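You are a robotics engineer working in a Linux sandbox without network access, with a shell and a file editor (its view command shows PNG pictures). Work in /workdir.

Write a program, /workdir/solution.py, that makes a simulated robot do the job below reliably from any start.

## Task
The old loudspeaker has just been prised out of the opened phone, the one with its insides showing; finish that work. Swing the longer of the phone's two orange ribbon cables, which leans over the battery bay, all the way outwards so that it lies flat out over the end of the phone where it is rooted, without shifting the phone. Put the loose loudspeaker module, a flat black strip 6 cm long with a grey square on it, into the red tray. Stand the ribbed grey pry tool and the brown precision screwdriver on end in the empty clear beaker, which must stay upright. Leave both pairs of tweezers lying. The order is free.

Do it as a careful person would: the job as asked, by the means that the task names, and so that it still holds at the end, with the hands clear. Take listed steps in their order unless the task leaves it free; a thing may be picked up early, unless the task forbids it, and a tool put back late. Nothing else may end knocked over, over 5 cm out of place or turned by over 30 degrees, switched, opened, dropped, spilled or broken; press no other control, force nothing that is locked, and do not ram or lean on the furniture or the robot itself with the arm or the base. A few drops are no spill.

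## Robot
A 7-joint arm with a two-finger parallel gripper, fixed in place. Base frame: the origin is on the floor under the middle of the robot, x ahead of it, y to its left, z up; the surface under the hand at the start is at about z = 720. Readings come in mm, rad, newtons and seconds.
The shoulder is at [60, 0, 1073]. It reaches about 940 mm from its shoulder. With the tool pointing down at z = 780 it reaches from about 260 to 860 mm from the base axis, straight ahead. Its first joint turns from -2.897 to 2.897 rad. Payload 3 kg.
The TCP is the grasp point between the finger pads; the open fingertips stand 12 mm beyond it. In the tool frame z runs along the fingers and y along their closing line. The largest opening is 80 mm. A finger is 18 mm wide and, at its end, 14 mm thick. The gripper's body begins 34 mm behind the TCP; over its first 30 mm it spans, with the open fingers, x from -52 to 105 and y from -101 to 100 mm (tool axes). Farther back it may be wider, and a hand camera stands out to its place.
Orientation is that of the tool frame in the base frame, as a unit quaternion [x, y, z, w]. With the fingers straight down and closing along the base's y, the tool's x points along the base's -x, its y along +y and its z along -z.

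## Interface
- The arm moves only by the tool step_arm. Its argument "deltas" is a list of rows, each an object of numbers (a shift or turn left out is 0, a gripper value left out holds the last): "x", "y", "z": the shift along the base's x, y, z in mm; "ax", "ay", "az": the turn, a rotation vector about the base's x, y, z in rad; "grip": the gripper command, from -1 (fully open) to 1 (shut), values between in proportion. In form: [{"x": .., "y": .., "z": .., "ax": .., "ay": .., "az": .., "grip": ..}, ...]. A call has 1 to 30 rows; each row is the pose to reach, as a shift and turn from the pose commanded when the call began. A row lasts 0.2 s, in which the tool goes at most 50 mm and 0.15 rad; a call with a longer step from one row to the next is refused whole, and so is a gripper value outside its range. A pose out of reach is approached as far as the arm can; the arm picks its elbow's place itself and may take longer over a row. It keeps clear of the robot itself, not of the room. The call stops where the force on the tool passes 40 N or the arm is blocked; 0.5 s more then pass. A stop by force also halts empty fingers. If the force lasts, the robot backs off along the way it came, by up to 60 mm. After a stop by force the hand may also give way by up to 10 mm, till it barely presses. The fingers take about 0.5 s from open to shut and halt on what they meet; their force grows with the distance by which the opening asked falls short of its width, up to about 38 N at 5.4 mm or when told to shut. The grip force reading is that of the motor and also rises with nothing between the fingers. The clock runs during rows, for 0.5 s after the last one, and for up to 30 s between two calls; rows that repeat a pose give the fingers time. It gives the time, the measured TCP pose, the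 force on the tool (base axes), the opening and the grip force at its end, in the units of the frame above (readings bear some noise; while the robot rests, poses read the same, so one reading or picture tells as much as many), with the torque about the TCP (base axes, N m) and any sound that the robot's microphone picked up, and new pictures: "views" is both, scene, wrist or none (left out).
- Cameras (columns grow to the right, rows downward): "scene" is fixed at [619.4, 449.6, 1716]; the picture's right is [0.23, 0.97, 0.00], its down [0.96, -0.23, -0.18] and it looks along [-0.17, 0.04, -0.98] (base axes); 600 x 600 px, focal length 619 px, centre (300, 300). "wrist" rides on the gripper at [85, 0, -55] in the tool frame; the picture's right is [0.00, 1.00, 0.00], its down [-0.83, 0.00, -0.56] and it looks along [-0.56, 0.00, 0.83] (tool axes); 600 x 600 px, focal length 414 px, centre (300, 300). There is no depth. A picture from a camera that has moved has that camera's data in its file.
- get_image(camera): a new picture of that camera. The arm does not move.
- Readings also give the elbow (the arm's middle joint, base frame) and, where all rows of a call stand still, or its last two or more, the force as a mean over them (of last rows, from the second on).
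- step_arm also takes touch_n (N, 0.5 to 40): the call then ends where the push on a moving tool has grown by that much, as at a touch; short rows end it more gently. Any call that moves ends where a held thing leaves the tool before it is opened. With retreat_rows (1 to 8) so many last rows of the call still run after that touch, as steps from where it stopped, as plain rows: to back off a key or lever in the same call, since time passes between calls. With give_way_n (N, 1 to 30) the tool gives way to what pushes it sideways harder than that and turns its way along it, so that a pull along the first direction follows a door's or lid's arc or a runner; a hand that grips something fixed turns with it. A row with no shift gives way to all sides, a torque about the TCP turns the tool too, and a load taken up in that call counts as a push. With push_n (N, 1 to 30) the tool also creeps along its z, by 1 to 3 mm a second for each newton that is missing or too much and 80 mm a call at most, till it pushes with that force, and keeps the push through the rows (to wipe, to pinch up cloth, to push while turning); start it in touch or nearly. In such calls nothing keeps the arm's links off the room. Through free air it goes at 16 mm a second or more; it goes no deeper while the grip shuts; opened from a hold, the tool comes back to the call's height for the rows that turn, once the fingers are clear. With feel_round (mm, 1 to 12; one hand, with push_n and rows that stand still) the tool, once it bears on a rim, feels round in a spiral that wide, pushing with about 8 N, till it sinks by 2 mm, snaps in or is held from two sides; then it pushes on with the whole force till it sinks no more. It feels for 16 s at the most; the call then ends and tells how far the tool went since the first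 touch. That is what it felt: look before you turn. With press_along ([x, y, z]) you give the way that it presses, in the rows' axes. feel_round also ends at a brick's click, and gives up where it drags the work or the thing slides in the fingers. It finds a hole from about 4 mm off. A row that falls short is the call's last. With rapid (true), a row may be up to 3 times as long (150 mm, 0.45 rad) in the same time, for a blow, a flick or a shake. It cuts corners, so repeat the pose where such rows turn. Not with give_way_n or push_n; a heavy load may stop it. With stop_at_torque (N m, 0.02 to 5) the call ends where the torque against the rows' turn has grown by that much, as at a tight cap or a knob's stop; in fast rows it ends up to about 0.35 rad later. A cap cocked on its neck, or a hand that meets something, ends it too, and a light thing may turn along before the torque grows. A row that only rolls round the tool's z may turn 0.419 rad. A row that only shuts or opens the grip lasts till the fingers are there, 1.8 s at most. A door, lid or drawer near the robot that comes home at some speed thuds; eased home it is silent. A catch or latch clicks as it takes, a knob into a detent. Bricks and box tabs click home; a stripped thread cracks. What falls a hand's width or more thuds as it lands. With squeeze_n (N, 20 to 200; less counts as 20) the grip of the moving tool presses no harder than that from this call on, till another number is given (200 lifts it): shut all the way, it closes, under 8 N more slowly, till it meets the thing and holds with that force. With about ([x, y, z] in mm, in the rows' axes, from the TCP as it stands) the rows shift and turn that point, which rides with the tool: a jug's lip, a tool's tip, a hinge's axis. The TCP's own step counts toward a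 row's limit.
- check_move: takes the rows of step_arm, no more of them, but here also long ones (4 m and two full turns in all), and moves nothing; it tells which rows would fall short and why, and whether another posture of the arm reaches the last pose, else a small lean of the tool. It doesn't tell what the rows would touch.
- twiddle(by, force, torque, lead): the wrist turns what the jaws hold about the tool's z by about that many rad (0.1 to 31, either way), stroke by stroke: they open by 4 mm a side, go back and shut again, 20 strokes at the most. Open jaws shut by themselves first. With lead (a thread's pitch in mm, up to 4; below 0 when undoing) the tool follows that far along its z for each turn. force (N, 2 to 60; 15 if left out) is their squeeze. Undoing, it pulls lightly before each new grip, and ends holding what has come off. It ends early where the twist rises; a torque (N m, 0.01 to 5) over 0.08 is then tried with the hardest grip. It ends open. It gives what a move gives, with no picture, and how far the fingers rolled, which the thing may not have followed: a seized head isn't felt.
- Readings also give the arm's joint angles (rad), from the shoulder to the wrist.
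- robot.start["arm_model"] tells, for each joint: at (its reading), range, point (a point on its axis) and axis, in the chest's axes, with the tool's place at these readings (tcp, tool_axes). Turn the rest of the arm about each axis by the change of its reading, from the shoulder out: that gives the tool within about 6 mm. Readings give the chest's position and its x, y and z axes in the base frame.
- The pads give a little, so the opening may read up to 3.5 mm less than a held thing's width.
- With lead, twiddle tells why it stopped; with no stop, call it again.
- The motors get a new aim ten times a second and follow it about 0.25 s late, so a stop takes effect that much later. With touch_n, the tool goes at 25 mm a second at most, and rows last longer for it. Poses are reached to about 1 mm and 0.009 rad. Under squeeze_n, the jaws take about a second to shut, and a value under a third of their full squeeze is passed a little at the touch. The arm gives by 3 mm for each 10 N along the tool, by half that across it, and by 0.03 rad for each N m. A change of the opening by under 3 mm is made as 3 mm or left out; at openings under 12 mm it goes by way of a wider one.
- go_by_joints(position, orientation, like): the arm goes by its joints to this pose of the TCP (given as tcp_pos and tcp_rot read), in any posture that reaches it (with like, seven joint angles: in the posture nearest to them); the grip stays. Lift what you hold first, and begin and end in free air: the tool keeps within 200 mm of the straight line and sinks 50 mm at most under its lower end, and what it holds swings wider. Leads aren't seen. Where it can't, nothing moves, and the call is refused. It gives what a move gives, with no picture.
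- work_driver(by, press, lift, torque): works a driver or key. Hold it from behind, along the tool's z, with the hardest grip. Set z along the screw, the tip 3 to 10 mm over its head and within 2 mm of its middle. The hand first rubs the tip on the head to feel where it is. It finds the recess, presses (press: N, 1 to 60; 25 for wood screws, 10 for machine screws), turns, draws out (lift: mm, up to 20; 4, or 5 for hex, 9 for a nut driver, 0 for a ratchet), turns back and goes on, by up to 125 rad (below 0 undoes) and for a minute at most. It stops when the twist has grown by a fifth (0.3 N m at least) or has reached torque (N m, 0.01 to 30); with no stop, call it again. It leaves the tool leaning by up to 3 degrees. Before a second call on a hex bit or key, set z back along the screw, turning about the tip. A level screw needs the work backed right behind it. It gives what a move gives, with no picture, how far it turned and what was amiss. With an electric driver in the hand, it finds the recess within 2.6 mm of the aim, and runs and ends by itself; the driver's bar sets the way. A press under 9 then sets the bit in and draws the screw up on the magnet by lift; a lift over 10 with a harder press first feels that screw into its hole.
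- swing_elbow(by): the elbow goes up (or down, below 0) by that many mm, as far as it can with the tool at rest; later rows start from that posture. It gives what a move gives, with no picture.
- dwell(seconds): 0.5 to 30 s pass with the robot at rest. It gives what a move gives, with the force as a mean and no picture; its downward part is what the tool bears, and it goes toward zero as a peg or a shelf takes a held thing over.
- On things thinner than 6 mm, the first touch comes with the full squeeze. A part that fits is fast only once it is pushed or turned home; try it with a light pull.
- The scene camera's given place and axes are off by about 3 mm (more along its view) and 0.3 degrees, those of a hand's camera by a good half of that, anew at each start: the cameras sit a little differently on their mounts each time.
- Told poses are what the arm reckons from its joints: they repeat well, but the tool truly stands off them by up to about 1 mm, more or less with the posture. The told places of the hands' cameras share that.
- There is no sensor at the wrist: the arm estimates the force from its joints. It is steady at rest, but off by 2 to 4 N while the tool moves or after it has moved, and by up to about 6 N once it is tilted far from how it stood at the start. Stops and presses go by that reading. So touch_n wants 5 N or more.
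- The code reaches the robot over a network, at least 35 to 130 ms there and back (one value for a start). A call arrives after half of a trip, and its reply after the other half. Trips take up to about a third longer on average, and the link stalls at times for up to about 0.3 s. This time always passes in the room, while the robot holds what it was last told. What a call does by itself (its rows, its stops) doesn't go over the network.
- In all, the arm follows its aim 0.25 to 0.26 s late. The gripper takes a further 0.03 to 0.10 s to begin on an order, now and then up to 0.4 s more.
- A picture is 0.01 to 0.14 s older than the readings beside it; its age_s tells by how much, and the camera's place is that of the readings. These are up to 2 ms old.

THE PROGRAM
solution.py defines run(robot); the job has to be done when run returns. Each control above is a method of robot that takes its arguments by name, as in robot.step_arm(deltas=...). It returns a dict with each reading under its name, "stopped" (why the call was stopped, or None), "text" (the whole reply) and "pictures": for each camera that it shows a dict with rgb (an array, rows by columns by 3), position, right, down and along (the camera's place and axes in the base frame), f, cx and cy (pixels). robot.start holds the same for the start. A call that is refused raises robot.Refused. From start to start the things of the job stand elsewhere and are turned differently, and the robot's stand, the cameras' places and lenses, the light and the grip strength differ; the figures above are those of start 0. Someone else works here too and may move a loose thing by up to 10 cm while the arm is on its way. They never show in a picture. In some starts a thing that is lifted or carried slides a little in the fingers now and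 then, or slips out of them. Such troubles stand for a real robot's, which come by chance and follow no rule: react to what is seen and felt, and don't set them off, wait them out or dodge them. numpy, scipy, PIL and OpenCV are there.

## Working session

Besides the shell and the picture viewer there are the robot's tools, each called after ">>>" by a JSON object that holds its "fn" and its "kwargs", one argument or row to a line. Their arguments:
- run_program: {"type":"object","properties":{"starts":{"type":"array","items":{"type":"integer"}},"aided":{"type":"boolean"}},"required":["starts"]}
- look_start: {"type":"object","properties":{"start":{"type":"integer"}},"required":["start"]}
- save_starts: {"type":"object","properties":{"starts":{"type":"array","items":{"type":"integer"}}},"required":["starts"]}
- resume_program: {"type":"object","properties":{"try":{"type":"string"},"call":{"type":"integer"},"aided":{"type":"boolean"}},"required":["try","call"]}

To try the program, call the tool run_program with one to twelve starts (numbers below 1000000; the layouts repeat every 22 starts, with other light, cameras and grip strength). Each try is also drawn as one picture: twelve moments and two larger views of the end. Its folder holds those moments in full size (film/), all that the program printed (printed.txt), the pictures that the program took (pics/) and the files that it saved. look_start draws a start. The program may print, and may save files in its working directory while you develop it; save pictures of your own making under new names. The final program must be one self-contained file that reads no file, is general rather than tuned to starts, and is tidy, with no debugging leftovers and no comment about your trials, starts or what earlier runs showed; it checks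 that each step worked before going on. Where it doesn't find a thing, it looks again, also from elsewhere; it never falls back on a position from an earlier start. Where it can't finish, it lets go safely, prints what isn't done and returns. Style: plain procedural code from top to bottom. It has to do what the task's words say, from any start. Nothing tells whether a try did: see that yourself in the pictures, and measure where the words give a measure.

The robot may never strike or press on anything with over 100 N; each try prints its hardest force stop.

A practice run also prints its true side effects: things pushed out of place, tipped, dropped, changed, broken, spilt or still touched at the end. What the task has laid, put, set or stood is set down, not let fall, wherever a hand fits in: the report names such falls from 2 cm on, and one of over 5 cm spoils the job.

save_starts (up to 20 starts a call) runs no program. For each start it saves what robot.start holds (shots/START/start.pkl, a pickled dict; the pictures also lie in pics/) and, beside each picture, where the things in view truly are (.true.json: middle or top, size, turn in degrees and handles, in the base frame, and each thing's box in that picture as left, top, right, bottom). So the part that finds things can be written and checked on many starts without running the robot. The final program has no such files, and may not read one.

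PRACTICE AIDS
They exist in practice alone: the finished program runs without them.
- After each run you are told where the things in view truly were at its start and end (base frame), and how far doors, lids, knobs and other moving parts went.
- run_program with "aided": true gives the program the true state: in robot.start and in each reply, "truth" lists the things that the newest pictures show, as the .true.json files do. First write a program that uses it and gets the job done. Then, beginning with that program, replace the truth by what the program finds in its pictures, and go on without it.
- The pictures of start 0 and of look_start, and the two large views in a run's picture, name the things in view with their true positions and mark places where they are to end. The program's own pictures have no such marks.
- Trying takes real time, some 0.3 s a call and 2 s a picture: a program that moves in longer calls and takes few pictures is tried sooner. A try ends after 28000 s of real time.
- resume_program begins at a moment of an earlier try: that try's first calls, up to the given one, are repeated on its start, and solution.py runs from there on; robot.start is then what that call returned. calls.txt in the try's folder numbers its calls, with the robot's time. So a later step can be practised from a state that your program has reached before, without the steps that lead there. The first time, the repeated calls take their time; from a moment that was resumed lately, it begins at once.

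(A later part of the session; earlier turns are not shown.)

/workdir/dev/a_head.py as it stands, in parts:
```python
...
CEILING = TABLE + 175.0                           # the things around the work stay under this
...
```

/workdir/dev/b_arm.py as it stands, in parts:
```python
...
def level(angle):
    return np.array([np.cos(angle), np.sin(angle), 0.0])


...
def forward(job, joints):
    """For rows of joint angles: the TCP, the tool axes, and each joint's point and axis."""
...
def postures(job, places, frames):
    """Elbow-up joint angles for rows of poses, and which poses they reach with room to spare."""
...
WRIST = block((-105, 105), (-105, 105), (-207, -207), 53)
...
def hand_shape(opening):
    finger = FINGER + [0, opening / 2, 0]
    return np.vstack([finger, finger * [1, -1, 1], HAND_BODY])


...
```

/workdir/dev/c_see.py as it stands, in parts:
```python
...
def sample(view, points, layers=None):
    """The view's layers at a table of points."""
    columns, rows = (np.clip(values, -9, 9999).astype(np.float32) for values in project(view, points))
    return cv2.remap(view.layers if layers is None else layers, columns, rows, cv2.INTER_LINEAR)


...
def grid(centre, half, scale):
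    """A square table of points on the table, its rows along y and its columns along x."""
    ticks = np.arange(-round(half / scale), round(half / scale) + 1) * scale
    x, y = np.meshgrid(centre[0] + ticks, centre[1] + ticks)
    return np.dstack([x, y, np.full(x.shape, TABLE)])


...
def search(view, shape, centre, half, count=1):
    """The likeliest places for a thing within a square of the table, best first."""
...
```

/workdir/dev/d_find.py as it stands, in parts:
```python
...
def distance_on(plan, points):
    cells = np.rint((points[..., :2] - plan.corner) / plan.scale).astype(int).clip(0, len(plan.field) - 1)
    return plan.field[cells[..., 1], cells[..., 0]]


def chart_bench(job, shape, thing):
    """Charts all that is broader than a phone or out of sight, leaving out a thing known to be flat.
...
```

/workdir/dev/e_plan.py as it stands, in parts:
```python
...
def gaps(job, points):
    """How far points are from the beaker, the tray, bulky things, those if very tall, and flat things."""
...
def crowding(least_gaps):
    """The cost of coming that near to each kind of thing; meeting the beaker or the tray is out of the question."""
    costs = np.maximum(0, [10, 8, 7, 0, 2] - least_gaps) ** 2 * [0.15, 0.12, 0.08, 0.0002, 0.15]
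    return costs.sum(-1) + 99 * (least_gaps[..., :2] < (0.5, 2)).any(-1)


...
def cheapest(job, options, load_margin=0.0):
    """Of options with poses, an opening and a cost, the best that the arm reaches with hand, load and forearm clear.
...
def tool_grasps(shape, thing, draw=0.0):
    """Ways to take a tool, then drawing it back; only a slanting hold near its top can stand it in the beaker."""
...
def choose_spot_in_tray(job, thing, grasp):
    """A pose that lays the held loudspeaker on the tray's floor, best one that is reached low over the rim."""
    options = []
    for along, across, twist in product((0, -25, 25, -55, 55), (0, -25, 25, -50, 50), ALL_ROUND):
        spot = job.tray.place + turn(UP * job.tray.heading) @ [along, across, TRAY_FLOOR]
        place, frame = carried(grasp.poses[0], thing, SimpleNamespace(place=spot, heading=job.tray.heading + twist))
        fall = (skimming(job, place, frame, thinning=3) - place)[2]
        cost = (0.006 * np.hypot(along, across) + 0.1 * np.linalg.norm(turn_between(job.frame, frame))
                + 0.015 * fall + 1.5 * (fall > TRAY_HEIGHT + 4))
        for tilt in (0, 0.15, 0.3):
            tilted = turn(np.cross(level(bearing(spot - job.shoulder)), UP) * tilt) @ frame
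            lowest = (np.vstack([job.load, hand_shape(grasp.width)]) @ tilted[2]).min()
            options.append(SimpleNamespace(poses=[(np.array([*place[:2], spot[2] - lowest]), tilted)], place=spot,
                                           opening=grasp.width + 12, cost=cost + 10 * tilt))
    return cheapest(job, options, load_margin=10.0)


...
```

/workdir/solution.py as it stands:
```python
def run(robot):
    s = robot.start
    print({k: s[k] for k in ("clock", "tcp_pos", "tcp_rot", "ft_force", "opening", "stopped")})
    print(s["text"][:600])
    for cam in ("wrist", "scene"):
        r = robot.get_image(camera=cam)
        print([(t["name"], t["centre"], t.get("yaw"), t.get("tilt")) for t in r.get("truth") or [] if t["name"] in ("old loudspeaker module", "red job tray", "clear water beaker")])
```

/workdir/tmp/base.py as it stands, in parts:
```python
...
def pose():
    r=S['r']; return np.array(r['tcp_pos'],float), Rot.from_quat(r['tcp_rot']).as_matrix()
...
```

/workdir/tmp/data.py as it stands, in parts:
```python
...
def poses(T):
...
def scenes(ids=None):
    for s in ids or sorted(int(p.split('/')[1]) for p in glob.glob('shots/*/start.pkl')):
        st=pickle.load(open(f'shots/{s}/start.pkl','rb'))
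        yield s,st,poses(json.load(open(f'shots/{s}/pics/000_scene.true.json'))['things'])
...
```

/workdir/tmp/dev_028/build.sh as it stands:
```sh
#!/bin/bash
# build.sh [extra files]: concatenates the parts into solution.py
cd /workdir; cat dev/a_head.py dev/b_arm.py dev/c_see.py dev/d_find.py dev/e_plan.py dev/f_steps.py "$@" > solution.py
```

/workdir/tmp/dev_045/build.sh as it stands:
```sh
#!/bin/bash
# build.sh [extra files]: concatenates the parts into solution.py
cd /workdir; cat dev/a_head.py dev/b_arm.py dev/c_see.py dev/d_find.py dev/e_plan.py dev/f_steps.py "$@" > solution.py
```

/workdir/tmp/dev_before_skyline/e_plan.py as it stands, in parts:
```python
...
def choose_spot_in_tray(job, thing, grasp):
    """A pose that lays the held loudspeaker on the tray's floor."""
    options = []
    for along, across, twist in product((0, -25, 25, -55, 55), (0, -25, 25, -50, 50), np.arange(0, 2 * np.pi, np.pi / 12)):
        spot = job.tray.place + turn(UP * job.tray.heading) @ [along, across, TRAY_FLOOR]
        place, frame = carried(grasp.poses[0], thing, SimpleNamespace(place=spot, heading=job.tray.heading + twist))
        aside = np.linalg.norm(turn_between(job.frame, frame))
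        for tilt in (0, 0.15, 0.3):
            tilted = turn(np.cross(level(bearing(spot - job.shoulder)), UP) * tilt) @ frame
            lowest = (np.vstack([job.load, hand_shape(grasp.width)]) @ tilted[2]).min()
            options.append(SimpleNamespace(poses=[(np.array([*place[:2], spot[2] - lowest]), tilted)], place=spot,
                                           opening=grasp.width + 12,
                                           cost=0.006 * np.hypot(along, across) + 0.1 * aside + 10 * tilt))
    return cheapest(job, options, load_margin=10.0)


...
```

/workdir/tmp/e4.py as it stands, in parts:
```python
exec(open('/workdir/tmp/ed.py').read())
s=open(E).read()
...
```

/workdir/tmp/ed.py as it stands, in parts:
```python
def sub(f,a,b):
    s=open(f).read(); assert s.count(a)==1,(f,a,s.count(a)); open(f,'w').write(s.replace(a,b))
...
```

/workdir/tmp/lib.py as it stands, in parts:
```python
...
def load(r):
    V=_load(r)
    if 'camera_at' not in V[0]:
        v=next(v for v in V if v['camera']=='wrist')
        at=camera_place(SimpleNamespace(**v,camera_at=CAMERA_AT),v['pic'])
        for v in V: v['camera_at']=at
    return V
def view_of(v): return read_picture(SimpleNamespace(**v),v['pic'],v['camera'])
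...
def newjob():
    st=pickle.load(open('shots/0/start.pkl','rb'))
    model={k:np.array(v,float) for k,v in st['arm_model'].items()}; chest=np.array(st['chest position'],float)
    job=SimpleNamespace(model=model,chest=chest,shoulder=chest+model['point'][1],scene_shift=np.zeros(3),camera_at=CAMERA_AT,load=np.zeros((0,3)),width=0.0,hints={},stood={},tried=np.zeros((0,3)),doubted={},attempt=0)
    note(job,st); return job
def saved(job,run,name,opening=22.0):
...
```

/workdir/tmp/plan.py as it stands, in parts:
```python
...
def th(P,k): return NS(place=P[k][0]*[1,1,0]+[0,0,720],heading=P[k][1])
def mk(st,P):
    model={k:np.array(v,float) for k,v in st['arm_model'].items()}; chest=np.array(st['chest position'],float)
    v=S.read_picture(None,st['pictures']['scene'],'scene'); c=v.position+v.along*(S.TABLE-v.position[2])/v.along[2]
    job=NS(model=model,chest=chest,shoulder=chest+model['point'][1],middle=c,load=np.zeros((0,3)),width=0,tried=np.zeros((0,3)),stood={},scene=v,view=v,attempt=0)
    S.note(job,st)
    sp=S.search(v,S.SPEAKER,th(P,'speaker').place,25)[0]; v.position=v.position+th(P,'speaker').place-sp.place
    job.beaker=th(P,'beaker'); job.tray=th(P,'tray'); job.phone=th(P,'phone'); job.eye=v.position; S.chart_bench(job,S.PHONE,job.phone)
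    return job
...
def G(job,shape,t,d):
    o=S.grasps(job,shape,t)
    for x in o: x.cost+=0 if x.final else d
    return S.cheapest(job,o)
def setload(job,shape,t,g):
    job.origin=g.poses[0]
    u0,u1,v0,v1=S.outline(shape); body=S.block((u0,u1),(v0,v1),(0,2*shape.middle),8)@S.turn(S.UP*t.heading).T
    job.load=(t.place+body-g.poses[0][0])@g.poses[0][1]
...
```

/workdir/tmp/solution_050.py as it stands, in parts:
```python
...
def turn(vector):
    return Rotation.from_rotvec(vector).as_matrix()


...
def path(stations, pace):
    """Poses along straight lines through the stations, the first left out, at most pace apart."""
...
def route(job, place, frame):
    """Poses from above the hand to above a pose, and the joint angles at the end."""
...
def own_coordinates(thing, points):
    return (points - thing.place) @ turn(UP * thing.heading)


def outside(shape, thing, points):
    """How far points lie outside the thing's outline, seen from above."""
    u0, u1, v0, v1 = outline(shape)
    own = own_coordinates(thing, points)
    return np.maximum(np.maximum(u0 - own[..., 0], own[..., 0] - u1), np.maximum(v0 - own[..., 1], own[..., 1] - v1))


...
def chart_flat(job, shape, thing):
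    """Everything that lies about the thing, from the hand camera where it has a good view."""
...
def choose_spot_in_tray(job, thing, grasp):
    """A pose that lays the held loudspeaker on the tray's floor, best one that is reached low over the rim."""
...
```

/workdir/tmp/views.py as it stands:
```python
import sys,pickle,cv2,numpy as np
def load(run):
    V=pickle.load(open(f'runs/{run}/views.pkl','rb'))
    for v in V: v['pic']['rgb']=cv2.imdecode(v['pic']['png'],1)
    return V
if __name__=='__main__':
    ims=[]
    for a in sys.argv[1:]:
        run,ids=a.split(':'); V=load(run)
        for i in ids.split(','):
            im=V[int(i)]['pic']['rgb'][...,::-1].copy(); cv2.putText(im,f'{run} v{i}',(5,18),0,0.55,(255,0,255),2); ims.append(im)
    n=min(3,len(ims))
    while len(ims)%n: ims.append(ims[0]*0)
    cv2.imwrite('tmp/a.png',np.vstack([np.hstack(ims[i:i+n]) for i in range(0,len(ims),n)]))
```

>>> {"fn": "resume_program", "kwargs": {
  "try": "051_start143",
  "call": 34,
  "aided": true
}}

```text
start 143: the program ran to its end; ended at 106 s after 2 calls; force stops 0; side effects: speaker is still touched; cabinet is still touched; picture: runs/053_start143/film.png
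truly, at the start (base frame, mm): wide orange flat cable middle [471.0, 400.0, 734.0], turned to 158.0 degrees (shut 0.0, open 180.0); old loudspeaker module middle [587.0, 450.0, 722.0], turned -90.0 degrees; red job tray middle [685.0, 280.0, 745.0], turned -90.0 degrees; ribbed pry tool middle [451.0, 635.0, 724.0], turned 171.0 degrees; clear water beaker middle [675.0, 487.0, 778.0], turned 51.0 degrees; precision screwdriver middle [489.0, 594.0, 726.0], turned -37.0 degrees; small parts cabinet middle [645.0, -20.0, 798.0], turned 90.0 degrees; ultrasonic bath lid middle [678.0, -320.0, 839.0], turned to -0.0 degrees (shut 0.0, open 100.0); old phone battery pull tab middle [537.0, 256.0, 722.0], turned to -9.0 degrees (shut -9.0, open 180.0); old phone battery middle [508.0, 284.0, 722.0], turned -136.0 degrees
truly, at the end (base frame, mm): wide orange flat cable middle [476.0, 366.0, 728.0], turned to 1.9 degrees (shut 0.0, open 180.0); old loudspeaker module middle [694.0, 284.0, 757.0], turned -1.0 degrees; red job tray middle [685.0, 280.0, 745.0], turned -90.0 degrees; ribbed pry tool middle [451.0, 635.0, 724.0], turned 171.0 degrees; clear water beaker middle [675.0, 487.0, 778.0], turned 51.0 degrees; precision screwdriver middle [489.0, 594.0, 726.0], turned -37.0 degrees; old phone battery pull tab middle [537.0, 256.0, 722.0], turned to -9.0 degrees (shut -9.0, open 180.0); old phone battery lead middle [530.0, 335.0, 723.0], turned to -0.1 degrees (shut -10.0, open 170.0); old phone battery middle [508.0, 284.0, 722.0], turned -136.0 degrees; wide cable plug middle [493.0, 307.0, 726.0], turned to -9.3 degrees (shut -25.0, open 1.0); front camera module middle [530.0, 406.0, 722.0], turned -57.0 degrees; wide cable middle middle [484.0, 336.0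, 728.0], turned to -1.7 degrees (shut -25.0, open 1.0); teal phone middle [835.0, 440.0, 724.0], turned -94.0 degrees; small steel bracket middle [542.0, 470.0, 720.0], turned -90.0 degrees; small parts cabinet middle [645.0, -20.0, 798.0], turned 90.0 degrees; opened phone middle [446.0, 434.0, 724.0], turned -92.0 degrees
truly, parts that move: wide orange flat cable turns from 0 (shut) to 180 (open) degrees: 158 at the start, 1.9 to 158 on the way, 1.9 at the end; ultrasonic bath lid turns from 0 (shut) to 100 (open) degrees: -0 at the start, -0 to -0 on the way, -0 at the end; old phone battery pull tab turns from -9 (shut) to 180 (open) degrees: -9 at the start, -9 to -9 on the way, -9 at the end; old phone battery lead turns from -10 (shut) to 170 (open) degrees: -0.1 at the start, -0.1 to -0.1 on the way, -0.1 at the end; short brown flat cable turns from 0 (shut) to 100 (open) degrees: -0 at the start, -0 to -0 on the way, -0 at the end; wide cable middle turns from -25 (shut) to 1 (open) degrees: -7.1 at the start, -25 to -1.7 on the way, -1.7 at the end; wide cable plug turns from -25 (shut) to 1 (open) degrees: -11 at the start, -25 to -9.3 on the way, -9.3 at the end; swivel cap turns from 0 (shut) to 360 (open) degrees: 0 at the start, 0 to 0 on the way, 0 at the end
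{'clock': 105.6, 'tcp_pos': [691.4, 257.9, 768.1], 'tcp_rot': [0.704, -0.676, -0.099, -0.194], 'ft_force': [2.0, 1.0, -1.9], 'opening': 19.8, 'stopped': 'stopped in row 3: the arm was blocked (hand on something outside); the commanded pose is now the measured one'}
clock: 105.6
tcp_pos: [691.4, 257.9, 768.1]
tcp_rot: [0.704, -0.676, -0.099, -0.194]
ft_force: [2.0, 1.0, -1.9]
wrist_torque: [0.11, -0.02, -0.05]
opening: 19.8
grasp_force: 39.0
joint angles: [-0.394, 1.059, 0.759, 1.784, -0.649, 0.375, -1.018]
elbow: [363.1, -65.1, 1175.0]
joints allow a turn about the tool's z of: [4.189, -2.967]
the wrist leant on something, up to 11 N
chest position: [-0.1, -0.1, 1073.1]
chest axes: [[1.0, 0.0, 0.0003], [0.0, 1.0, 0.0001], [-0.0003, -0.0001, 1.0]]
stops so far: 1
stopped in row 3: the arm was blocked (hand on something outside); the commanded pose is now 
[('old loudspeaker module', [694.0, 284.0, 757.0], -1.0, 8), ('red job tray', [685.0, 280.0, 745.0], -90.0, 0), ('clear water beaker', [675.0, 487.0, 778.0], 51.0, 0)]
[('old loudspeaker module', [694.0, 284.0, 757.0], -1.0, 8), ('red job tray', [685.0, 280.0, 745.0], -90.0, 0), ('clear water beaker', [675.0, 487.0, 778.0], 51.0, 0)]
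```

```bash
cd /workdir && cp tmp/solution_050.py solution.py; ls runs/053_start143/pics runs/053_start143/film; python - <<'EOF'
import cv2,numpy as np,glob
f=cv2.imread('runs/053_start143/film.png'); print(f.shape)
ims=[cv2.imread(p) for p in sorted(glob.glob('runs/053_start143/pics/*.png'))][-2:]
big=f[600:1000,120:520]
cv2.imwrite('tmp/a.png',np.hstack(ims+[cv2.resize(big,(600,600))]))
EOF
```

```text
runs/053_start143/film:
00_0s.png
01_19s.png
02_24s.png
03_38s.png
04_43s.png
05_56s.png
06_67s.png
07_81s.png
08_87s.png
09_100s.png
10_106s.png
11_106s.png

runs/053_start143/pics:
051_wrist.json
051_wrist.png
052_scene.json
052_scene.png
(1000, 1280, 3)
```

View /workdir/tmp/a.png

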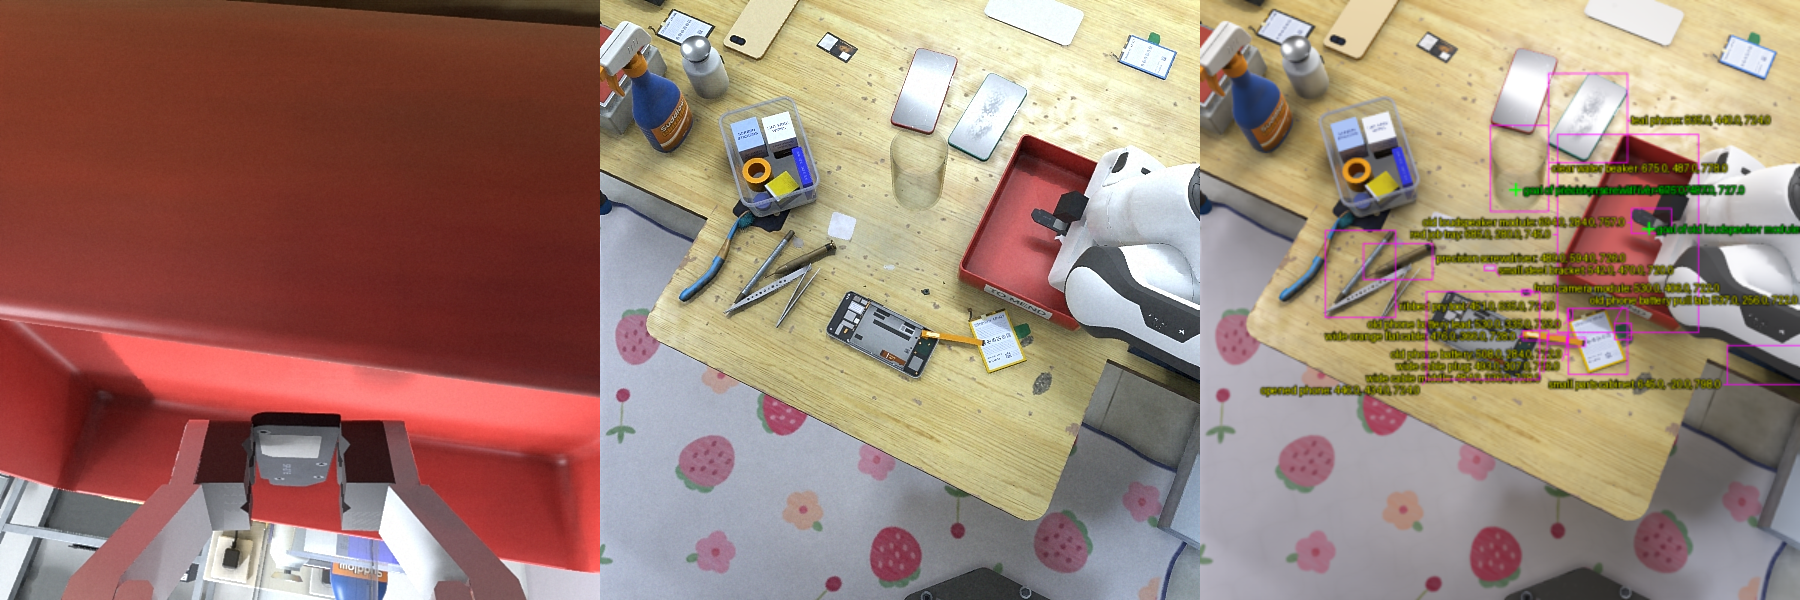

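```bash
cd /workdir && cat > tmp/t143.py <<'EOF'
exec(open('tmp/lib.py').read())
import json
for f in sorted(glob.glob('shots/*/pics/*scene*.true.json'))[:22]:
    T=json.load(open(f)); T=T if isinstance(T,list) else T.get('things',T)
    c=[t for t in T if 'cabinet' in t['name']]
    if c: print(f,c[0]); break
job=newjob()
job.scene=saved(job,'051_start143','027_scene'); job.eye=job.scene.position
job.tray=search(job.scene,TRAY,job.middle,BENCH)[0]; job.beaker=search(job.scene,BEAKER,job.middle,BENCH)[0]; job.phone=search(job.scene,PHONE,job.middle,BENCH)[0]
chart_bench(job,PHONE,job.phone); job.flat=NOTHING
q=np.array([[-0.394, 1.059, 0.759, 1.784, -0.649, 0.375, -1.018]])
tcp,fr,pts,ax=forward(job,q); print(tcp,fr[0][:,2]); print(pts[0])
q2=postures(job,tcp-UP*30,fr)[0]; print(q2); p2=forward(job,q2)[2][0]; print(p2)
for P in (pts[0],p2):
    elbow,wrist,flange=P[[3,5,6]]
    arm=np.array([flange]+[wrist+(elbow-wrist)*s for s in (0,.15,.3,.5)])
    arm=(arm[:,None]+65*np.vstack([np.eye(3),-np.eye(3)])).reshape(-1,3)
    g=gaps(job,arm).min(0); print(g, crowding(g-[10,10,10,10,20]))
print([ (y,distance_on(job.bulky,np.array([650,y,720.]))) for y in range(60,200,15)])
EOF
python tmp/t143.py
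```

```text
shots/0/pics/000_scene.true.json {'name': 'small parts cabinet', 'centre': [595.0, 30.0, 798.0], 'size': [264.0, 140.0, 156.0], 'yaw': 90.0, 'tilt': 0, 'foot_top_z': [720.0, 876.0], 'box': [0, 392, 127, 521]}
[[691.57 259.19 768.36]] [ 0.12  0.41 -0.91]
[[  60.      0.1  1073.  ]
 [  60.      0.1  1073.  ]
 [ 314.44 -105.7  1227.77]
 [ 363.31  -64.48 1175.58]
 [ 595.44  131.69  926.8 ]
 [ 595.44  131.69  926.8 ]
 [ 679.42  218.41  858.86]]
[[ 0.33  0.87  0.06  1.72  0.85  0.4  -2.02]]
[[  60.      0.1  1073.  ]
 [  60.      0.1  1073.  ]
 [ 288.42   77.7  1277.18]
 [ 337.2    99.54 1214.29]
 [ 585.36  208.65  930.1 ]
 [ 585.36  208.65  930.1 ]
 [ 679.42  218.41  828.86]]
[ 164.98   37.28   97.6    57.47 1001.1 ] 0.0
[163.24  28.65  75.45  57.5  999.61] 0.0
[(60, np.float64(10.0)), (75, np.float64(12.5)), (90, np.float64(14.577379737113251)), (105, np.float64(23.048861143232216)), (120, np.float64(34.00367627183861)), (135, np.float64(46.502688094345686)), (150, np.float64(59.266347955648484)), (165, np.float64(72.88689868556625)), (180, np.float64(86.96263565463043)), (195, np.float64(101.30399794677405))]
```

```bash
cd /workdir && cat >> tmp/t143.py <<'EOF'
pts=grid(job.middle,BENCH+100,2.5)
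rgb=cv2.imread('runs/051_start143/pics/027_scene.png').astype(np.float32)
im=sample(job.scene,pts+30*UP,rgb).astype(np.uint8)
for ch,col in ((job.bulky,(0,0,255)),(job.brink,(255,0,0))):
    cs=cv2.findContours((ch.field<0).astype(np.uint8),cv2.RETR_LIST,cv2.CHAIN_APPROX_NONE)[0]; cv2.drawContours(im,cs,-1,col,1)
c=pts[0,0,:2]; P=lambda x,y:(int((x-c[0])/2.5),int((y-c[1])/2.5))
cv2.rectangle(im,P(575,-152),P(715,112),(0,255,0),1)
cv2.imwrite('tmp/a.png',cv2.resize(im[::-1],None,fx=2,fy=2))
EOF
python tmp/t143.py >/dev/null
```

```text
(no output)
```

View /workdir/tmp/a.png

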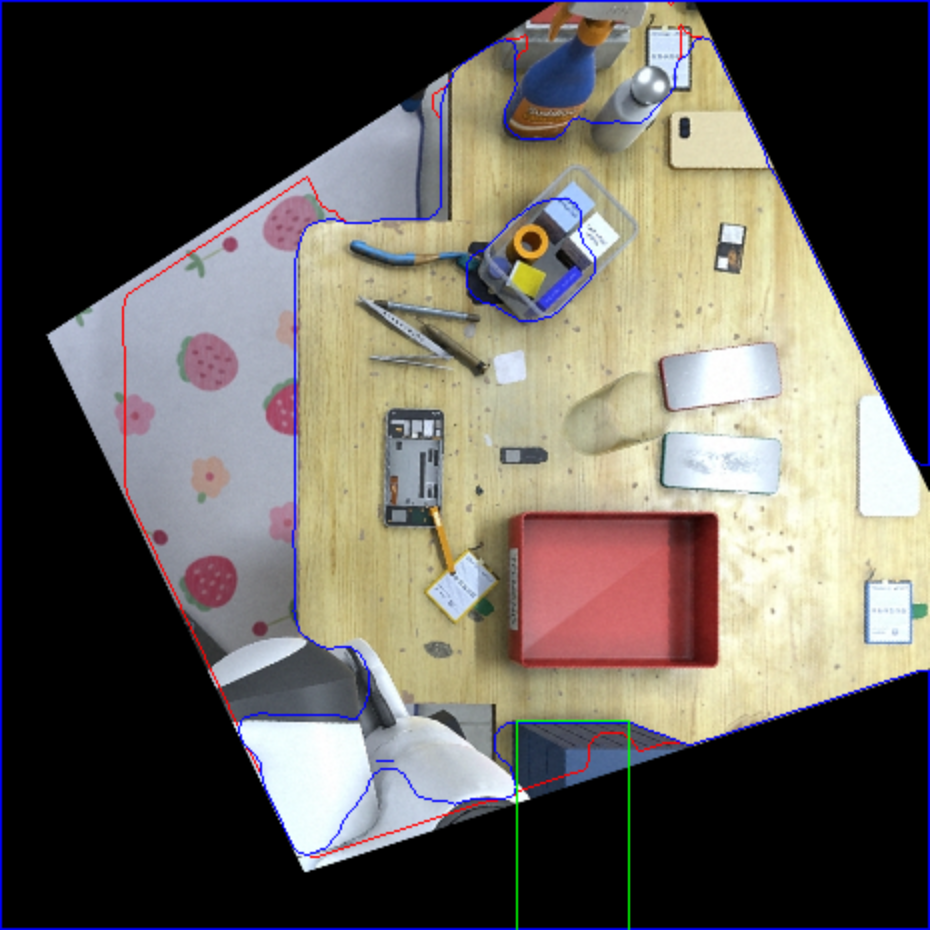

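```bash
cd /workdir && cat tmp/drops.py | head -70; cat tmp/dropsum.py; cat tmp/routes3.py | head -60; cat tmp/ed.py
```

```text
import sys,pickle; sys.path.insert(0,'tmp'); sys.path.insert(0,'.')
from plan import *
rng=np.random.default_rng(int(sys.argv[2])); res=[]
for s,st,P in scenes(eval(sys.argv[1])):
    job=mk(st,P); gone=[]
    for k,shape in (('speaker',S.SPEAKER),('driver',S.DRIVER),('pry',S.PRY)):
        t0=th(P,k); gone.append((shape,t0)); base=S.chart_flat(job,shape,t0); pts=S.grid(t0.place,390,1.5); m=base.field<0
        for sh,tt in gone: m&=S.outside(sh,tt,pts)>(4 if sh is S.SPEAKER else 1.5)
        job.flat=S.chart(m,pts); n=0
        u0,u1,v0,v1=S.outline(shape); fp=S.block((u0,u1),(v0,v1),(0,0),4)
        for _ in range(3000):
            mode='moved' if n%2 else 'drop'
            if mode=='moved': t=NS(place=t0.place+rng.uniform(50,100)*S.level(rng.uniform(0,7)),heading=t0.heading)
            elif k=='speaker': t=NS(place=t0.place+rng.uniform(0,1)*(job.tray.place-t0.place)+np.append(rng.normal(0,25,2),0),heading=rng.uniform(0,7))
            else: t=NS(place=job.beaker.place+rng.uniform(0,1)*(job.phone.place+[0,0,0]-job.beaker.place)*0.8+np.append(rng.normal(0,55,2),0),heading=rng.uniform(0,7))
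            f=t.place+fp@S.turn(S.UP*t.heading).T; g=S.gaps(job,f+S.UP)
            if g[:,0].min()<0 or np.linalg.norm(f-job.beaker.place,axis=1).min()<37 or S.outside(S.TRAY,job.tray,f).min()<-2 or g[:,2].min()<-20 or S.distance_on(job.flat,f).min()<(2 if mode=='moved' else -3): continue
            job.attempt=5; job.tried=np.zeros((0,3))
            try:
                o=G(job,shape,t,3); least=np.min([S.gaps(job,p+S.hand_shape(o.opening)@fr.T).min(0) for p,fr in o.poses],0); c=o.cost+S.crowding(least)
            except RuntimeError: c=99; least=np.zeros(5)
            res.append((s,k,mode,c,t,least,S.outside(S.TRAY,job.tray,t.place),np.linalg.norm(t.place-job.beaker.place))); n+=1
            if n>=8: break
    pickle.dump(res,open(f'tmp/drops{sys.argv[2]}.pkl','wb'))
import pickle,numpy as np
np.set_printoptions(precision=0,suppress=True)
R=sum((pickle.load(open(f'tmp/drops{k}.pkl','rb')) for k in (1,2)),[])
for k in ('speaker','driver','pry'):
  for m in ('moved','drop'):
    c=np.array([r[3] for r in R if r[1]==k and r[2]==m]); print(k,m,len(c),'>10: %d >15: %d >27: %d none: %d'%((c>10).sum(),(c>15).sum(),(c>27).sum(),(c>90).sum()))
    print('   ',' '.join('[s%d c%.0f t%.0f b%.0f %s]'%(r[0],r[3],r[6],r[7],np.minimum(r[5],99)[[0,1,2,4]] if r[3]<90 else r[4].place[:2]) for r in R if r[1]==k and r[2]==m and r[3]>18))
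import sys; sys.path.insert(0,'tmp')
from plan import *
import importlib.util
spec=importlib.util.spec_from_file_location('old','tmp/solution_045.py'); O=importlib.util.module_from_spec(spec); spec.loader.exec_module(O)
def hold(job,shape,t,g):
    setload(job,shape,t,g); p,f=g.poses[-1]; job.origin=p,f; job.place,job.frame=p+25*S.UP,f; job.width=job.opening=g.width
    job.joints=S.postures(job,job.place[None],f[None])[0][0]
def drop(job): job.load=np.zeros((0,3)); job.width=0
tot=[]; ims=[]
def show(job,name,place,frame,im):
    res=[]
    for M,col in ((O,(0,0,255)),(S,(0,160,0))):
        t0=time.time(); way=M.route(job,place,frame)[0]; dt=time.time()-t0
        way=S.path([(job.place,job.frame),*way],38.); mid=np.array([p+f@job.load.mean(0) for p,f in way]); h=mid[:,2]-720
        ok=S.postures(job,np.array([p for p,f in way]),np.array([f for p,f in way]))[1]
        tray=(S.outside(S.TRAY,job.tray,mid)<0)&(h>58)
        res.append((len(way),(h>60).sum(),(h>100).sum(),tray.sum(),(~ok).sum()))
        c,r=S.project(job.scene,mid*[1,1,0]+[0,0,720])
        for x,y,hh in zip(c,r,h): cv2.circle(im,(int(x),int(y)),int(1+hh/45),col,1 if M is O else -1)
    tot.append((name,res)); return '%s %s>%s'%(name,*['/'.join(map(str,r)) for r in res])
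for s,st,P in scenes(eval(sys.argv[1])):
    job=mk(st,P); out=[]; gone=[]; im=st['pictures']['scene']['rgb'][...,::-1].copy()
    for k,shape in (('speaker',S.SPEAKER),('driver',S.DRIVER),('pry',S.PRY)):
      try:
        t=th(P,k); drop(job); job.flat=S.chart_flat(job,shape,t)
        pts=S.grid(t.place,390,1.5); m=job.flat.field<0
        for sh,tt in gone: m&=S.outside(sh,tt,pts)>(4 if sh is S.SPEAKER else 1.5)
        job.flat=S.chart(m,pts); gone.append((shape,t))
        g=G(job,shape,t,3); hold(job,shape,t,g)
        if not g.final:
            o=S.choose_free_spot(job,shape,t,g); d=S.turn_between(g.poses[0][1],o.poses[0][1])[2]
            out.append(show(job,'relay',o.poses[0][0]+30*S.UP,o.poses[0][1],im))
            t=NS(place=o.place,heading=t.heading+d); drop(job); g=G(job,shape,t,7); hold(job,shape,t,g)
        job.flat=S.NOTHING
        if k=='speaker': o=S.choose_spot_in_tray(job,t,g); out.append(show(job,'tray',o.poses[0][0]+30*S.UP,o.poses[0][1],im))
        else:
            p,f=g.poses[0]; down=S.level(t.heading)@f; foot=(t.place+shape.middle*S.UP-p)@f+S.outline(shape)[1]*down
            o=S.choose_spot_in_beaker(job,foot,down); out.append(show(job,k,o.poses[0][0]+45*S.UP,o.poses[0][1],im))
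            a=-(o.poses[0][1]@down); a[2]=0; job.stood[k]=np.outer(np.arange(-12,33,4),a/np.linalg.norm(a))
      except RuntimeError as e: out.append(k+' FAIL')
    print(s,' | '.join(out),flush=True); ims.append(cv2.resize(im[50:550,50:550],(450,450),interpolation=cv2.INTER_AREA))
for n in ('tray','relay','driver','pry'): print(n,np.round(np.mean([r for m,r in tot if m==n],0),1).tolist())
while len(ims)%4: ims.append(0*ims[0])
cv2.imwrite(sys.argv[2] if len(sys.argv)>2 else 'tmp/a.png',np.vstack([np.hstack(ims[i:i+4]) for i in range(0,len(ims),4)]))
def sub(f,a,b):
    s=open(f).read(); assert s.count(a)==1,(f,a,s.count(a)); open(f,'w').write(s.replace(a,b))
H,B,C,D,E,F=[f'/workdir/dev/{n}.py' for n in 'a_head b_arm c_see d_find e_plan f_steps'.split()]
Y='/workdir/dev/y_debug.py'
```

```bash
cd /workdir && cat tmp/plan.py | head -50; python - <<'EOF'
exec(open('/workdir/tmp/ed.py').read())
import shutil; shutil.copytree('/workdir/dev','/workdir/tmp/dev_050',dirs_exist_ok=True)
sub(E,'''    """A pose that lays the held loudspeaker on the tray's floor, best one that is reached low over the rim."""
''','''    """A pose that lays the held loudspeaker on the tray's floor.

    Best is one that is reached low over the rim, and in which the wrist dips over nothing but the open bench.
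    """
''')
sub(E,'''            options.append(SimpleNamespace(poses=[(np.array([*place[:2], spot[2] - lowest]), tilted)], place=spot,
                                           opening=grasp.width + 12, cost=cost + 10 * tilt))
''','''            pose = np.array([*place[:2], spot[2] - lowest]), tilted
            wrist = pose[0] + WRIST @ tilted.T
            dip = ((CEILING + 45 - wrist[:, 2]) * (distance_on(job.brink, wrist) < 35)).max()
            options.append(SimpleNamespace(poses=[pose], opening=grasp.width + 12, cost=cost + 10 * tilt + 0.08 * dip))
''')
EOF
grep -n "spot.place\|\.place" dev/f_steps.py | grep -i "spot"; dev/build.sh; awk 'length>120' solution.py
```

```text
import sys,time; sys.path.insert(0,'tmp'); sys.path.insert(0,'.')
from data import *
import solution as S, cv2
from types import SimpleNamespace as NS
np.set_printoptions(precision=0,suppress=True,linewidth=200)
def th(P,k): return NS(place=P[k][0]*[1,1,0]+[0,0,720],heading=P[k][1])
def mk(st,P):
    model={k:np.array(v,float) for k,v in st['arm_model'].items()}; chest=np.array(st['chest position'],float)
    v=S.read_picture(None,st['pictures']['scene'],'scene'); c=v.position+v.along*(S.TABLE-v.position[2])/v.along[2]
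    job=NS(model=model,chest=chest,shoulder=chest+model['point'][1],middle=c,load=np.zeros((0,3)),width=0,tried=np.zeros((0,3)),stood={},scene=v,view=v,attempt=0)
    S.note(job,st)
    sp=S.search(v,S.SPEAKER,th(P,'speaker').place,25)[0]; v.position=v.position+th(P,'speaker').place-sp.place
    job.beaker=th(P,'beaker'); job.tray=th(P,'tray'); job.phone=th(P,'phone'); job.eye=v.position; S.chart_bench(job,S.PHONE,job.phone)
    return job
def desc(o,t):
    p,f=o.poses[0]; a=S.level(t.heading)
    return 'c%.1f o%.0f u%.0f fw%.2f roll%.2f cam%+d %s g%s'%(o.total,o.opening,(p-t.place)@a,np.arcsin(f[:,2]@a),f[2,1],np.sign(f[:,0]@a+1e-2),'F' if o.final else 'relay',np.minimum(o.least,99)[[0,1,2,4]])
def G(job,shape,t,d):
    o=S.grasps(job,shape,t)
    for x in o: x.cost+=0 if x.final else d
    return S.cheapest(job,o)
def setload(job,shape,t,g):
    job.origin=g.poses[0]
    u0,u1,v0,v1=S.outline(shape); body=S.block((u0,u1),(v0,v1),(0,2*shape.middle),8)@S.turn(S.UP*t.heading).T
    job.load=(t.place+body-g.poses[0][0])@g.poses[0][1]
if __name__=='__main__':
  for s,st,P in scenes(eval(sys.argv[1])):
    t0=time.time(); job=mk(st,P); out=[]
    C=S.cheapest; last=[None]
    def ch(*a,**k):
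        o=last[0]=C(*a,**k); o.least=np.min([S.gaps(job,p+S.hand_shape(o.opening)@f.T).min(0) for p,f in o.poses],0)
        q=S.postures(job,*(np.array([p[i] for p in o.poses]) for i in (0,1)))[0]; o.total=o.cost+S.crowding(o.least)+S.strain(job,q).max()
        if S.strain(job,q).max()>0.3: out.append('[strain %.1f]'%S.strain(job,q).max())
        return o
    S.cheapest=ch
    try:
        ph=th(P,'phone'); job.flat=S.chart_flat(job,S.PHONE,ph); S.choose_sweep(job,ph); o=last[0]
        out.append('cable c%.1f %s g%s'%(o.total,np.round(o.hand,1).tolist(),np.minimum(o.least,99)[[0,1,2,4]]))
    except RuntimeError as e: out.append('cable FAIL')
    taken=np.zeros((0,3)); gone=[]
    for k,shape in (('speaker',S.SPEAKER),('driver',S.DRIVER),('pry',S.PRY)):
      try:
        t=th(P,k); job.load=np.zeros((0,3)); job.flat=S.chart_flat(job,shape,t)
        pts=S.grid(t.place,390,1.5); m=job.flat.field<0
        for sh,tt in gone: m&=S.outside(sh,tt,pts)>(4 if sh is S.SPEAKER else 1.5)
        job.flat=S.chart(m,pts); gone.append((shape,t))
        g=G(job,shape,t,3); out.append(k[:3]+' '+desc(g,t)); setload(job,shape,t,g)
        if not g.final:
            o=S.choose_free_spot(job,shape,t,g); d=S.turn_between(g.poses[0][1],o.poses[0][1])[2]
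            out.append('  spot c%.1f d%s tw%.1f'%(o.total,S.own_coordinates(th(P,'pry'),o.place)[:2],d))
123:        job.hints[shape.name] = spot.place
```

```bash
cd /workdir && cat tmp/data.py; ls shots | wc -l; cat > tmp/cab.py <<'EOF'
import sys,json,glob; sys.path.insert(0,'tmp')
from plan import *
import importlib.util
spec=importlib.util.spec_from_file_location('old','tmp/solution_050.py'); O=importlib.util.module_from_spec(spec); spec.loader.exec_module(O)
np.set_printoptions(precision=0,suppress=True,linewidth=200)
def hold(job,shape,t,g):
    setload(job,shape,t,g); p,f=g.poses[-1]; job.origin=p,f; job.place,job.frame=p+25*S.UP,f; job.width=job.opening=g.width
    job.joints=S.postures(job,job.place[None],f[None])[0][0]
RING=np.array([[88*np.cos(a),88*np.sin(a),-207] for a in np.arange(24)*np.pi/12])
def clear(cab,poses):
    pts=np.vstack([p+RING@f.T for p,f in poses]); own=(pts-cab[0])@S.turn(S.UP*cab[1])
    return np.linalg.norm(np.maximum(np.abs(own)-[132,70,78],0),axis=1).min()-55
rng=np.random.default_rng(0); res=[]
for s,st,P in scenes(eval(sys.argv[1])):
    job=mk(st,P); ph=th(P,'phone'); a=ph.heading
    # the cabinet stands at a fixed place from the phone
    if 'ref' not in globals():
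        T=json.load(open('shots/0/pics/000_scene.true.json')); T=T if isinstance(T,list) else T['things']
        c=next(t for t in T if 'cabinet' in t['name']); p0=th(next(scenes([0]))[2],'phone')
        ref=S.own_coordinates(p0,np.array(c['centre'])), np.radians(c['yaw'])-p0.heading
    cab=ph.place+S.turn(S.UP*a)@ref[0], a+ref[1]; out=[]
    t0=th(P,'speaker'); job.flat0=S.chart_flat(job,S.SPEAKER,t0)
    for rep in range(2):
        t=t0 if rep==0 else NS(place=t0.place,heading=rng.uniform(0,7))
        job.load=np.zeros((0,3)); job.width=0; job.flat=job.flat0; job.tried=np.zeros((0,3))
        try: g=G(job,S.SPEAKER,t,3)
        except RuntimeError: continue
        if not g.final: continue
        hold(job,S.SPEAKER,t,g); job.flat=S.NOTHING; r=[]
        for M in (O,S):
            job.tried=np.zeros((0,3)); o=M.choose_spot_in_tray(job,t,g); p,f=o.poses[0]
            way=M.route(job,p+30*S.UP,f)[0]; mid=np.array([q+k@job.load.mean(0) for q,k in way]); h=mid[:,2]-720
            r.append((clear(cab,[(p,f)]),clear(cab,way),len(way),((S.outside(S.TRAY,job.tray,mid)<0)&(h>53)).sum(),((S.outside(S.TRAY,job.tray,mid)<0)&(h>62)).sum()))
        res.append(r); out.append('%s>%s'%tuple(np.array(x) for x in r))
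    print(s,*out,flush=True)
R=np.array(res); print('mean',np.round(R.mean(0),1).tolist(),'min',R.min(0)[:,:2].tolist(),'under10',(R[:,:,:2]<10).sum(0).tolist(),len(R))
EOF
(python tmp/cab.py "range(0,22)" > tmp/p1.txt 2>&1 &  python tmp/cab.py "range(22,44)" > tmp/p2.txt 2>&1; wait); cat tmp/p1.txt; tail -23 tmp/p2.txt
```

```text
import pickle,json,glob,numpy as np
def poses(T):
    d={t['name']:t for t in T}; o={}
    def lv(a): return np.array([np.cos(a),np.sin(a),0])
    if 'old loudspeaker module' in d:
        t=d['old loudspeaker module']; o['speaker']=(np.array(t['centre'],float),np.radians(t['yaw']+90))
    if 'opened phone' in d:
        t=d['opened phone']; o['phone']=(np.array(t['centre'],float),np.radians(t['yaw']))
    elif 'wide orange flat cable' in d:
        t=d['wide orange flat cable']; a=np.arctan2(t['axis'][1],t['axis'][0])-np.arctan2(-.13,-.99)+np.radians(-92)
        o['phone']=(np.array(t['pivot'])-49.1*lv(a)-26.7*lv(a+np.pi/2)-[0,0,3],a)
    if 'precision screwdriver' in d:
        t=d['precision screwdriver']; a=np.radians(t['yaw']+180); o['driver']=(np.array(t['centre'])-5*lv(a),a)
    if 'ribbed pry tool' in d:
        t=d['ribbed pry tool']; o['pry']=(np.array(t['centre'],float),np.radians(t['yaw']))
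    if 'clear water beaker' in d: o['beaker']=(np.array(d['clear water beaker']['centre'],float),0)
    if 'red job tray' in d: t=d['red job tray']; o['tray']=(np.array(t['centre'],float),np.radians(t['yaw']+90))
    return o
def scenes(ids=None):
    for s in ids or sorted(int(p.split('/')[1]) for p in glob.glob('shots/*/start.pkl')):
        st=pickle.load(open(f'shots/{s}/start.pkl','rb'))
        yield s,st,poses(json.load(open(f'shots/{s}/pics/000_scene.true.json'))['things'])
def looks():
    for p in sorted(glob.glob('runs/*/looks.pkl')):
        for L in pickle.load(open(p,'rb')): yield p.split('/')[1],L,poses(L['truth'])
42
0 [49. 70. 10.  2.  0.]>[49. 70. 10.  2.  0.] [49. 70. 10.  3.  0.]>[49. 70. 10.  3.  0.]
1 [29. 49. 15.  3.  0.]>[29. 49. 15.  3.  0.] [26. 49. 13.  3.  0.]>[29. 48. 18.  3.  0.]
2 [77. 66. 21.  3.  0.]>[77. 66. 21.  3.  0.] [77. 86. 19.  3.  0.]>[77. 86. 19.  3.  0.]
3 [36. 60. 17.  4.  0.]>[36. 60. 17.  4.  0.] [24. 51. 15.  5.  0.]>[24. 51. 15.  5.  0.]
4 [69. 90. 15.  4.  0.]>[68. 88. 17.  4.  3.] [51. 94. 15.  6.  5.]>[51. 94. 15.  6.  5.]
5
6 [49. 70. 10.  2.  0.]>[49. 70. 10.  2.  0.] [49. 70. 11.  4.  0.]>[49. 70. 11.  4.  0.]
7 [60. 63. 23.  4.  0.]>[60. 63. 23.  4.  0.] [47. 48. 21.  3.  0.]>[55. 62. 21.  4.  0.]
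8 [70. 72. 20.  3.  0.]>[70. 72. 20.  3.  0.] [70. 71. 20.  3.  0.]>[70. 71. 20.  3.  0.]
9 [76. 82. 23.  5.  0.]>[76. 82. 23.  5.  0.] [65. 72. 17.  3.  0.]>[65. 72. 17.  3.  0.]
10 [37. 51. 19.  3.  0.]>[37. 51. 19.  3.  0.] [ 6. 30. 21.  4.  0.]>[ 6. 30. 21.  4.  0.]
11 [ 84. 117.  13.   8.   7.]>[ 84. 117.  13.   8.   7.] [ 84. 117.  13.   8.   7.]>[ 84. 117.  13.   8.   7.]
12 [47. 69. 13.  3.  0.]>[47. 69. 13.  3.  0.] [28. 51. 21.  3.  0.]>[28. 51. 21.  3.  0.]
13 [-10.  16.  24.   3.   3.]>[134. 198.  20.   6.   6.] [ 3. 30. 15.  3.  0.]>[ 3. 30. 15.  3.  0.]
14 [25. 51. 16.  4.  0.]>[25. 51. 16.  4.  0.] [ 6. 32. 11.  4.  0.]>[ 6. 32. 11.  4.  0.]
15 [49. 70. 11.  2.  0.]>[49. 70. 11.  2.  0.] [49. 70. 11.  3.  0.]>[49. 70. 11.  3.  0.]
16 [36. 39. 21.  3.  0.]>[45. 45. 22.  3.  0.] [36. 40. 22.  3.  0.]>[45. 46. 23.  3.  0.]
17 [48. 63. 18.  3.  0.]>[48. 63. 18.  3.  0.] [40. 48. 21.  3.  0.]>[40. 48. 21.  3.  0.]
18 [29. 54. 17.  4.  0.]>[29. 54. 17.  4.  0.] [-3. 22. 11.  4.  0.]>[104. 122.  24.   4.   4.]
19 [11. 35. 18.  3.  0.]>[11. 35. 18.  3.  0.] [39. 58. 18.  3.  0.]>[39. 58. 18.  3.  0.]
20 [49. 69. 17.  3.  0.]>[49. 69. 17.  3.  0.] [49. 69. 17.  3.  0.]>[49. 69. 17.  3.  0.]
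21 [-21.   8.  27.   4.   0.]>[ 6. 28. 26.  5.  2.] [-21.   7.  18.   7.   3.]>[56. 75. 21.  3.  0.]
mean [[39.9, 58.3, 16.9, 3.7, 0.6], [49.0, 67.7, 17.3, 3.7, 0.8]] min [[-21.14024799434842, 6.99702723554919], [2.860004888395565, 28.447692303141835]] under10 [[7, 2], [4, 0]] 42
26 [69. 89. 24.  3.  0.]>[69. 89. 24.  3.  0.] [51. 75. 18.  3.  1.]>[51. 75. 18.  3.  1.]
27
28 [49. 70. 10.  2.  0.]>[49. 70. 10.  2.  0.] [49. 70. 11.  4.  0.]>[49. 70. 11.  4.  0.]
29 [60. 63. 23.  4.  0.]>[60. 63. 23.  4.  0.] [47. 48. 21.  3.  2.]>[55. 62. 21.  4.  0.]
30 [70. 72. 20.  3.  0.]>[70. 72. 20.  3.  0.] [70. 71. 20.  3.  0.]>[70. 71. 20.  3.  0.]
31 [97. 82. 22.  3.  0.]>[97. 82. 22.  3.  0.] [66. 76. 19.  4.  0.]>[66. 76. 19.  4.  0.]
32 [37. 50. 21.  3.  1.]>[37. 50. 21.  3.  1.] [37. 50. 20.  3.  0.]>[37. 50. 20.  3.  0.]
33 [ 84. 117.  13.   8.   7.]>[ 84. 117.  13.   8.   7.] [ 84. 117.  13.   8.   7.]>[ 84. 117.  13.   8.   7.]
34 [38. 61. 16.  3.  0.]>[38. 61. 16.  3.  0.] [52. 73. 11.  4.  0.]>[52. 73. 11.  4.  0.]
35 [-10.  16.  24.   3.   3.]>[134. 198.  20.   6.   6.] [ 3. 30. 15.  3.  0.]>[ 3. 30. 15.  3.  0.]
36 [25. 51. 17.  4.  0.]>[25. 51. 17.  4.  0.] [ 6. 32. 12.  3.  0.]>[ 6. 32. 12.  3.  0.]
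37 [49. 70. 11.  2.  0.]>[49. 70. 11.  2.  0.] [49. 70. 11.  3.  0.]>[49. 70. 11.  3.  0.]
38 [36. 39. 21.  3.  0.]>[49. 49. 21.  3.  0.] [36. 40. 22.  3.  0.]>[49. 50. 22.  3.  0.]
39 [48. 63. 18.  3.  0.]>[48. 63. 18.  3.  0.] [50. 53. 22.  3.  0.]>[50. 53. 22.  3.  0.]
40 [29. 54. 17.  4.  0.]>[29. 54. 17.  4.  0.] [29. 54. 11.  4.  0.]>[29. 54. 11.  4.  0.]
Traceback (most recent call last):
  File "/workdir/tmp/cab.py", line 14, in <module>
    for s,st,P in scenes(eval(sys.argv[1])):
                  ~~~~~~^^^^^^^^^^^^^^^^^^^
  File "/workdir/tmp/data.py", line 21, in scenes
    st=pickle.load(open(f'shots/{s}/start.pkl','rb'))
                   ~~~~^^^^^^^^^^^^^^^^^^^^^^^^^^^^^
FileNotFoundError: [Errno 2] No such file or directory: 'shots/41/start.pkl'
```

```bash
cd /workdir && cat > tmp/t110.py <<'EOF'
exec(open('tmp/lib.py').read())
V=load('050_start110'); job=newjob()
job.scene=view_of(V[61]); job.eye=job.scene.position; s=job.scene.along; job.middle=job.eye+s*(TABLE-job.eye[2])/s[2]
job.tray=search(job.scene,TRAY,job.middle,BENCH)[0]; job.beaker=search(job.scene,BEAKER,job.middle,BENCH)[0]; job.phone=search(job.scene,PHONE,job.middle,BENCH)[0]
job.view=view_of(V[64]); t=search(job.view,PRY,np.array([580,563,720.]),130)[0]
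chart_bench(job,PRY,t); job.flat=chart_flat(job,PRY,t); job.attempt=5
for holds in [(h,) for h in (-74,-70,-66,-62,-54,20,30,38,46,54)]:
    PRY.holds=holds; job.tried=np.zeros((0,3))
    for draw in (0,24):
        o=tool_grasps(PRY,t,draw)
        try:
            g=cheapest(job,o); least=np.min([gaps(job,p+hand_shape(g.opening)@f.T).min(0) for p,f in g.poses],0)
            print(holds,draw,'%.1f'%(g.cost+crowding(least)),least,g.final,g.poses[0][1][:,2])
        except RuntimeError as e: print(holds,draw,e)
blade = t.place + np.outer((55, 65, 75), level(t.heading)); print(distance_on(job.flat, blade), outside(TRAY,job.tray,blade))
EOF
python tmp/t110.py
```

```text
(-74,) 0 there is no room for the hand
(-74,) 24 there is no room for the hand
(-70,) 0 19.2 [ 1.02  3.06 42.5  42.5  -1.5 ] False [ 0.01  0.51 -0.86]
(-70,) 24 there is no room for the hand
(-66,) 0 there is no room for the hand
(-66,) 24 there is no room for the hand
(-62,) 0 there is no room for the hand
(-62,) 24 there is no room for the hand
(-54,) 0 there is no room for the hand
(-54,) 24 there is no room for the hand
(20,) 0 there is no room for the hand
(20,) 24 there is no room for the hand
(30,) 0 there is no room for the hand
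(30,) 24 there is no room for the hand
(38,) 0 there is no room for the hand
(38,) 24 there is no room for the hand
(46,) 0 there is no room for the hand
(46,) 24 there is no room for the hand
(54,) 0 there is no room for the hand
(54,) 24 there is no room for the hand
[10.61 17.1  10.92] [209.03 218.77 228.52]
```

```bash
cd /workdir && python - <<'EOF'
exec(open('tmp/lib.py').read())
V=load('050_start110')
for i in (62,64,71):
    v=view_of(V[i])
    for c in ([580,563],[585,560],[560,570]):
        print(i,[(t.place[:2],round(np.degrees(t.heading)%360),round(t.score,2)) for t in search(v,PRY,np.array([*c,720.]),130,2)])
EOF
```

```text
62 [(array([580.35, 562.99]), 283, np.float32(0.1)), (array([511.05, 593.87]), 283, np.float32(0.01))]
62 [(array([580.37, 562.98]), 283, np.float32(0.1)), (array([497.03, 609.54]), 188, np.float32(0.04))]
62 [(array([580.39, 562.98]), 283, np.float32(0.1)), (array([496.82, 612.08]), 201, np.float32(0.04))]
64 [(array([575.74, 585.88]), 103, np.float32(0.65)), (array([772.6, 620.1]), 16, np.float32(0.04))]
64 [(array([575.74, 585.91]), 103, np.float32(0.65)), (array([751.24, 606.86]), 181, np.float32(0.04))]
64 [(array([575.98, 585.82]), 103, np.float32(0.65)), (array([426.21, 431.58]), 268, np.float32(0.07))]
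71 [(array([575.96, 585.53]), 103, np.float32(0.66)), (array([765.76, 574.34]), 179, np.float32(0.03))]
71 [(array([580.82, 562.97]), 283, np.float32(0.66)), (array([777.67, 577.02]), 354, np.float32(0.04))]
71 [(array([575.73, 585.51]), 103, np.float32(0.66)), (array([430.44, 477.49]), 89, np.float32(0.07))]
```

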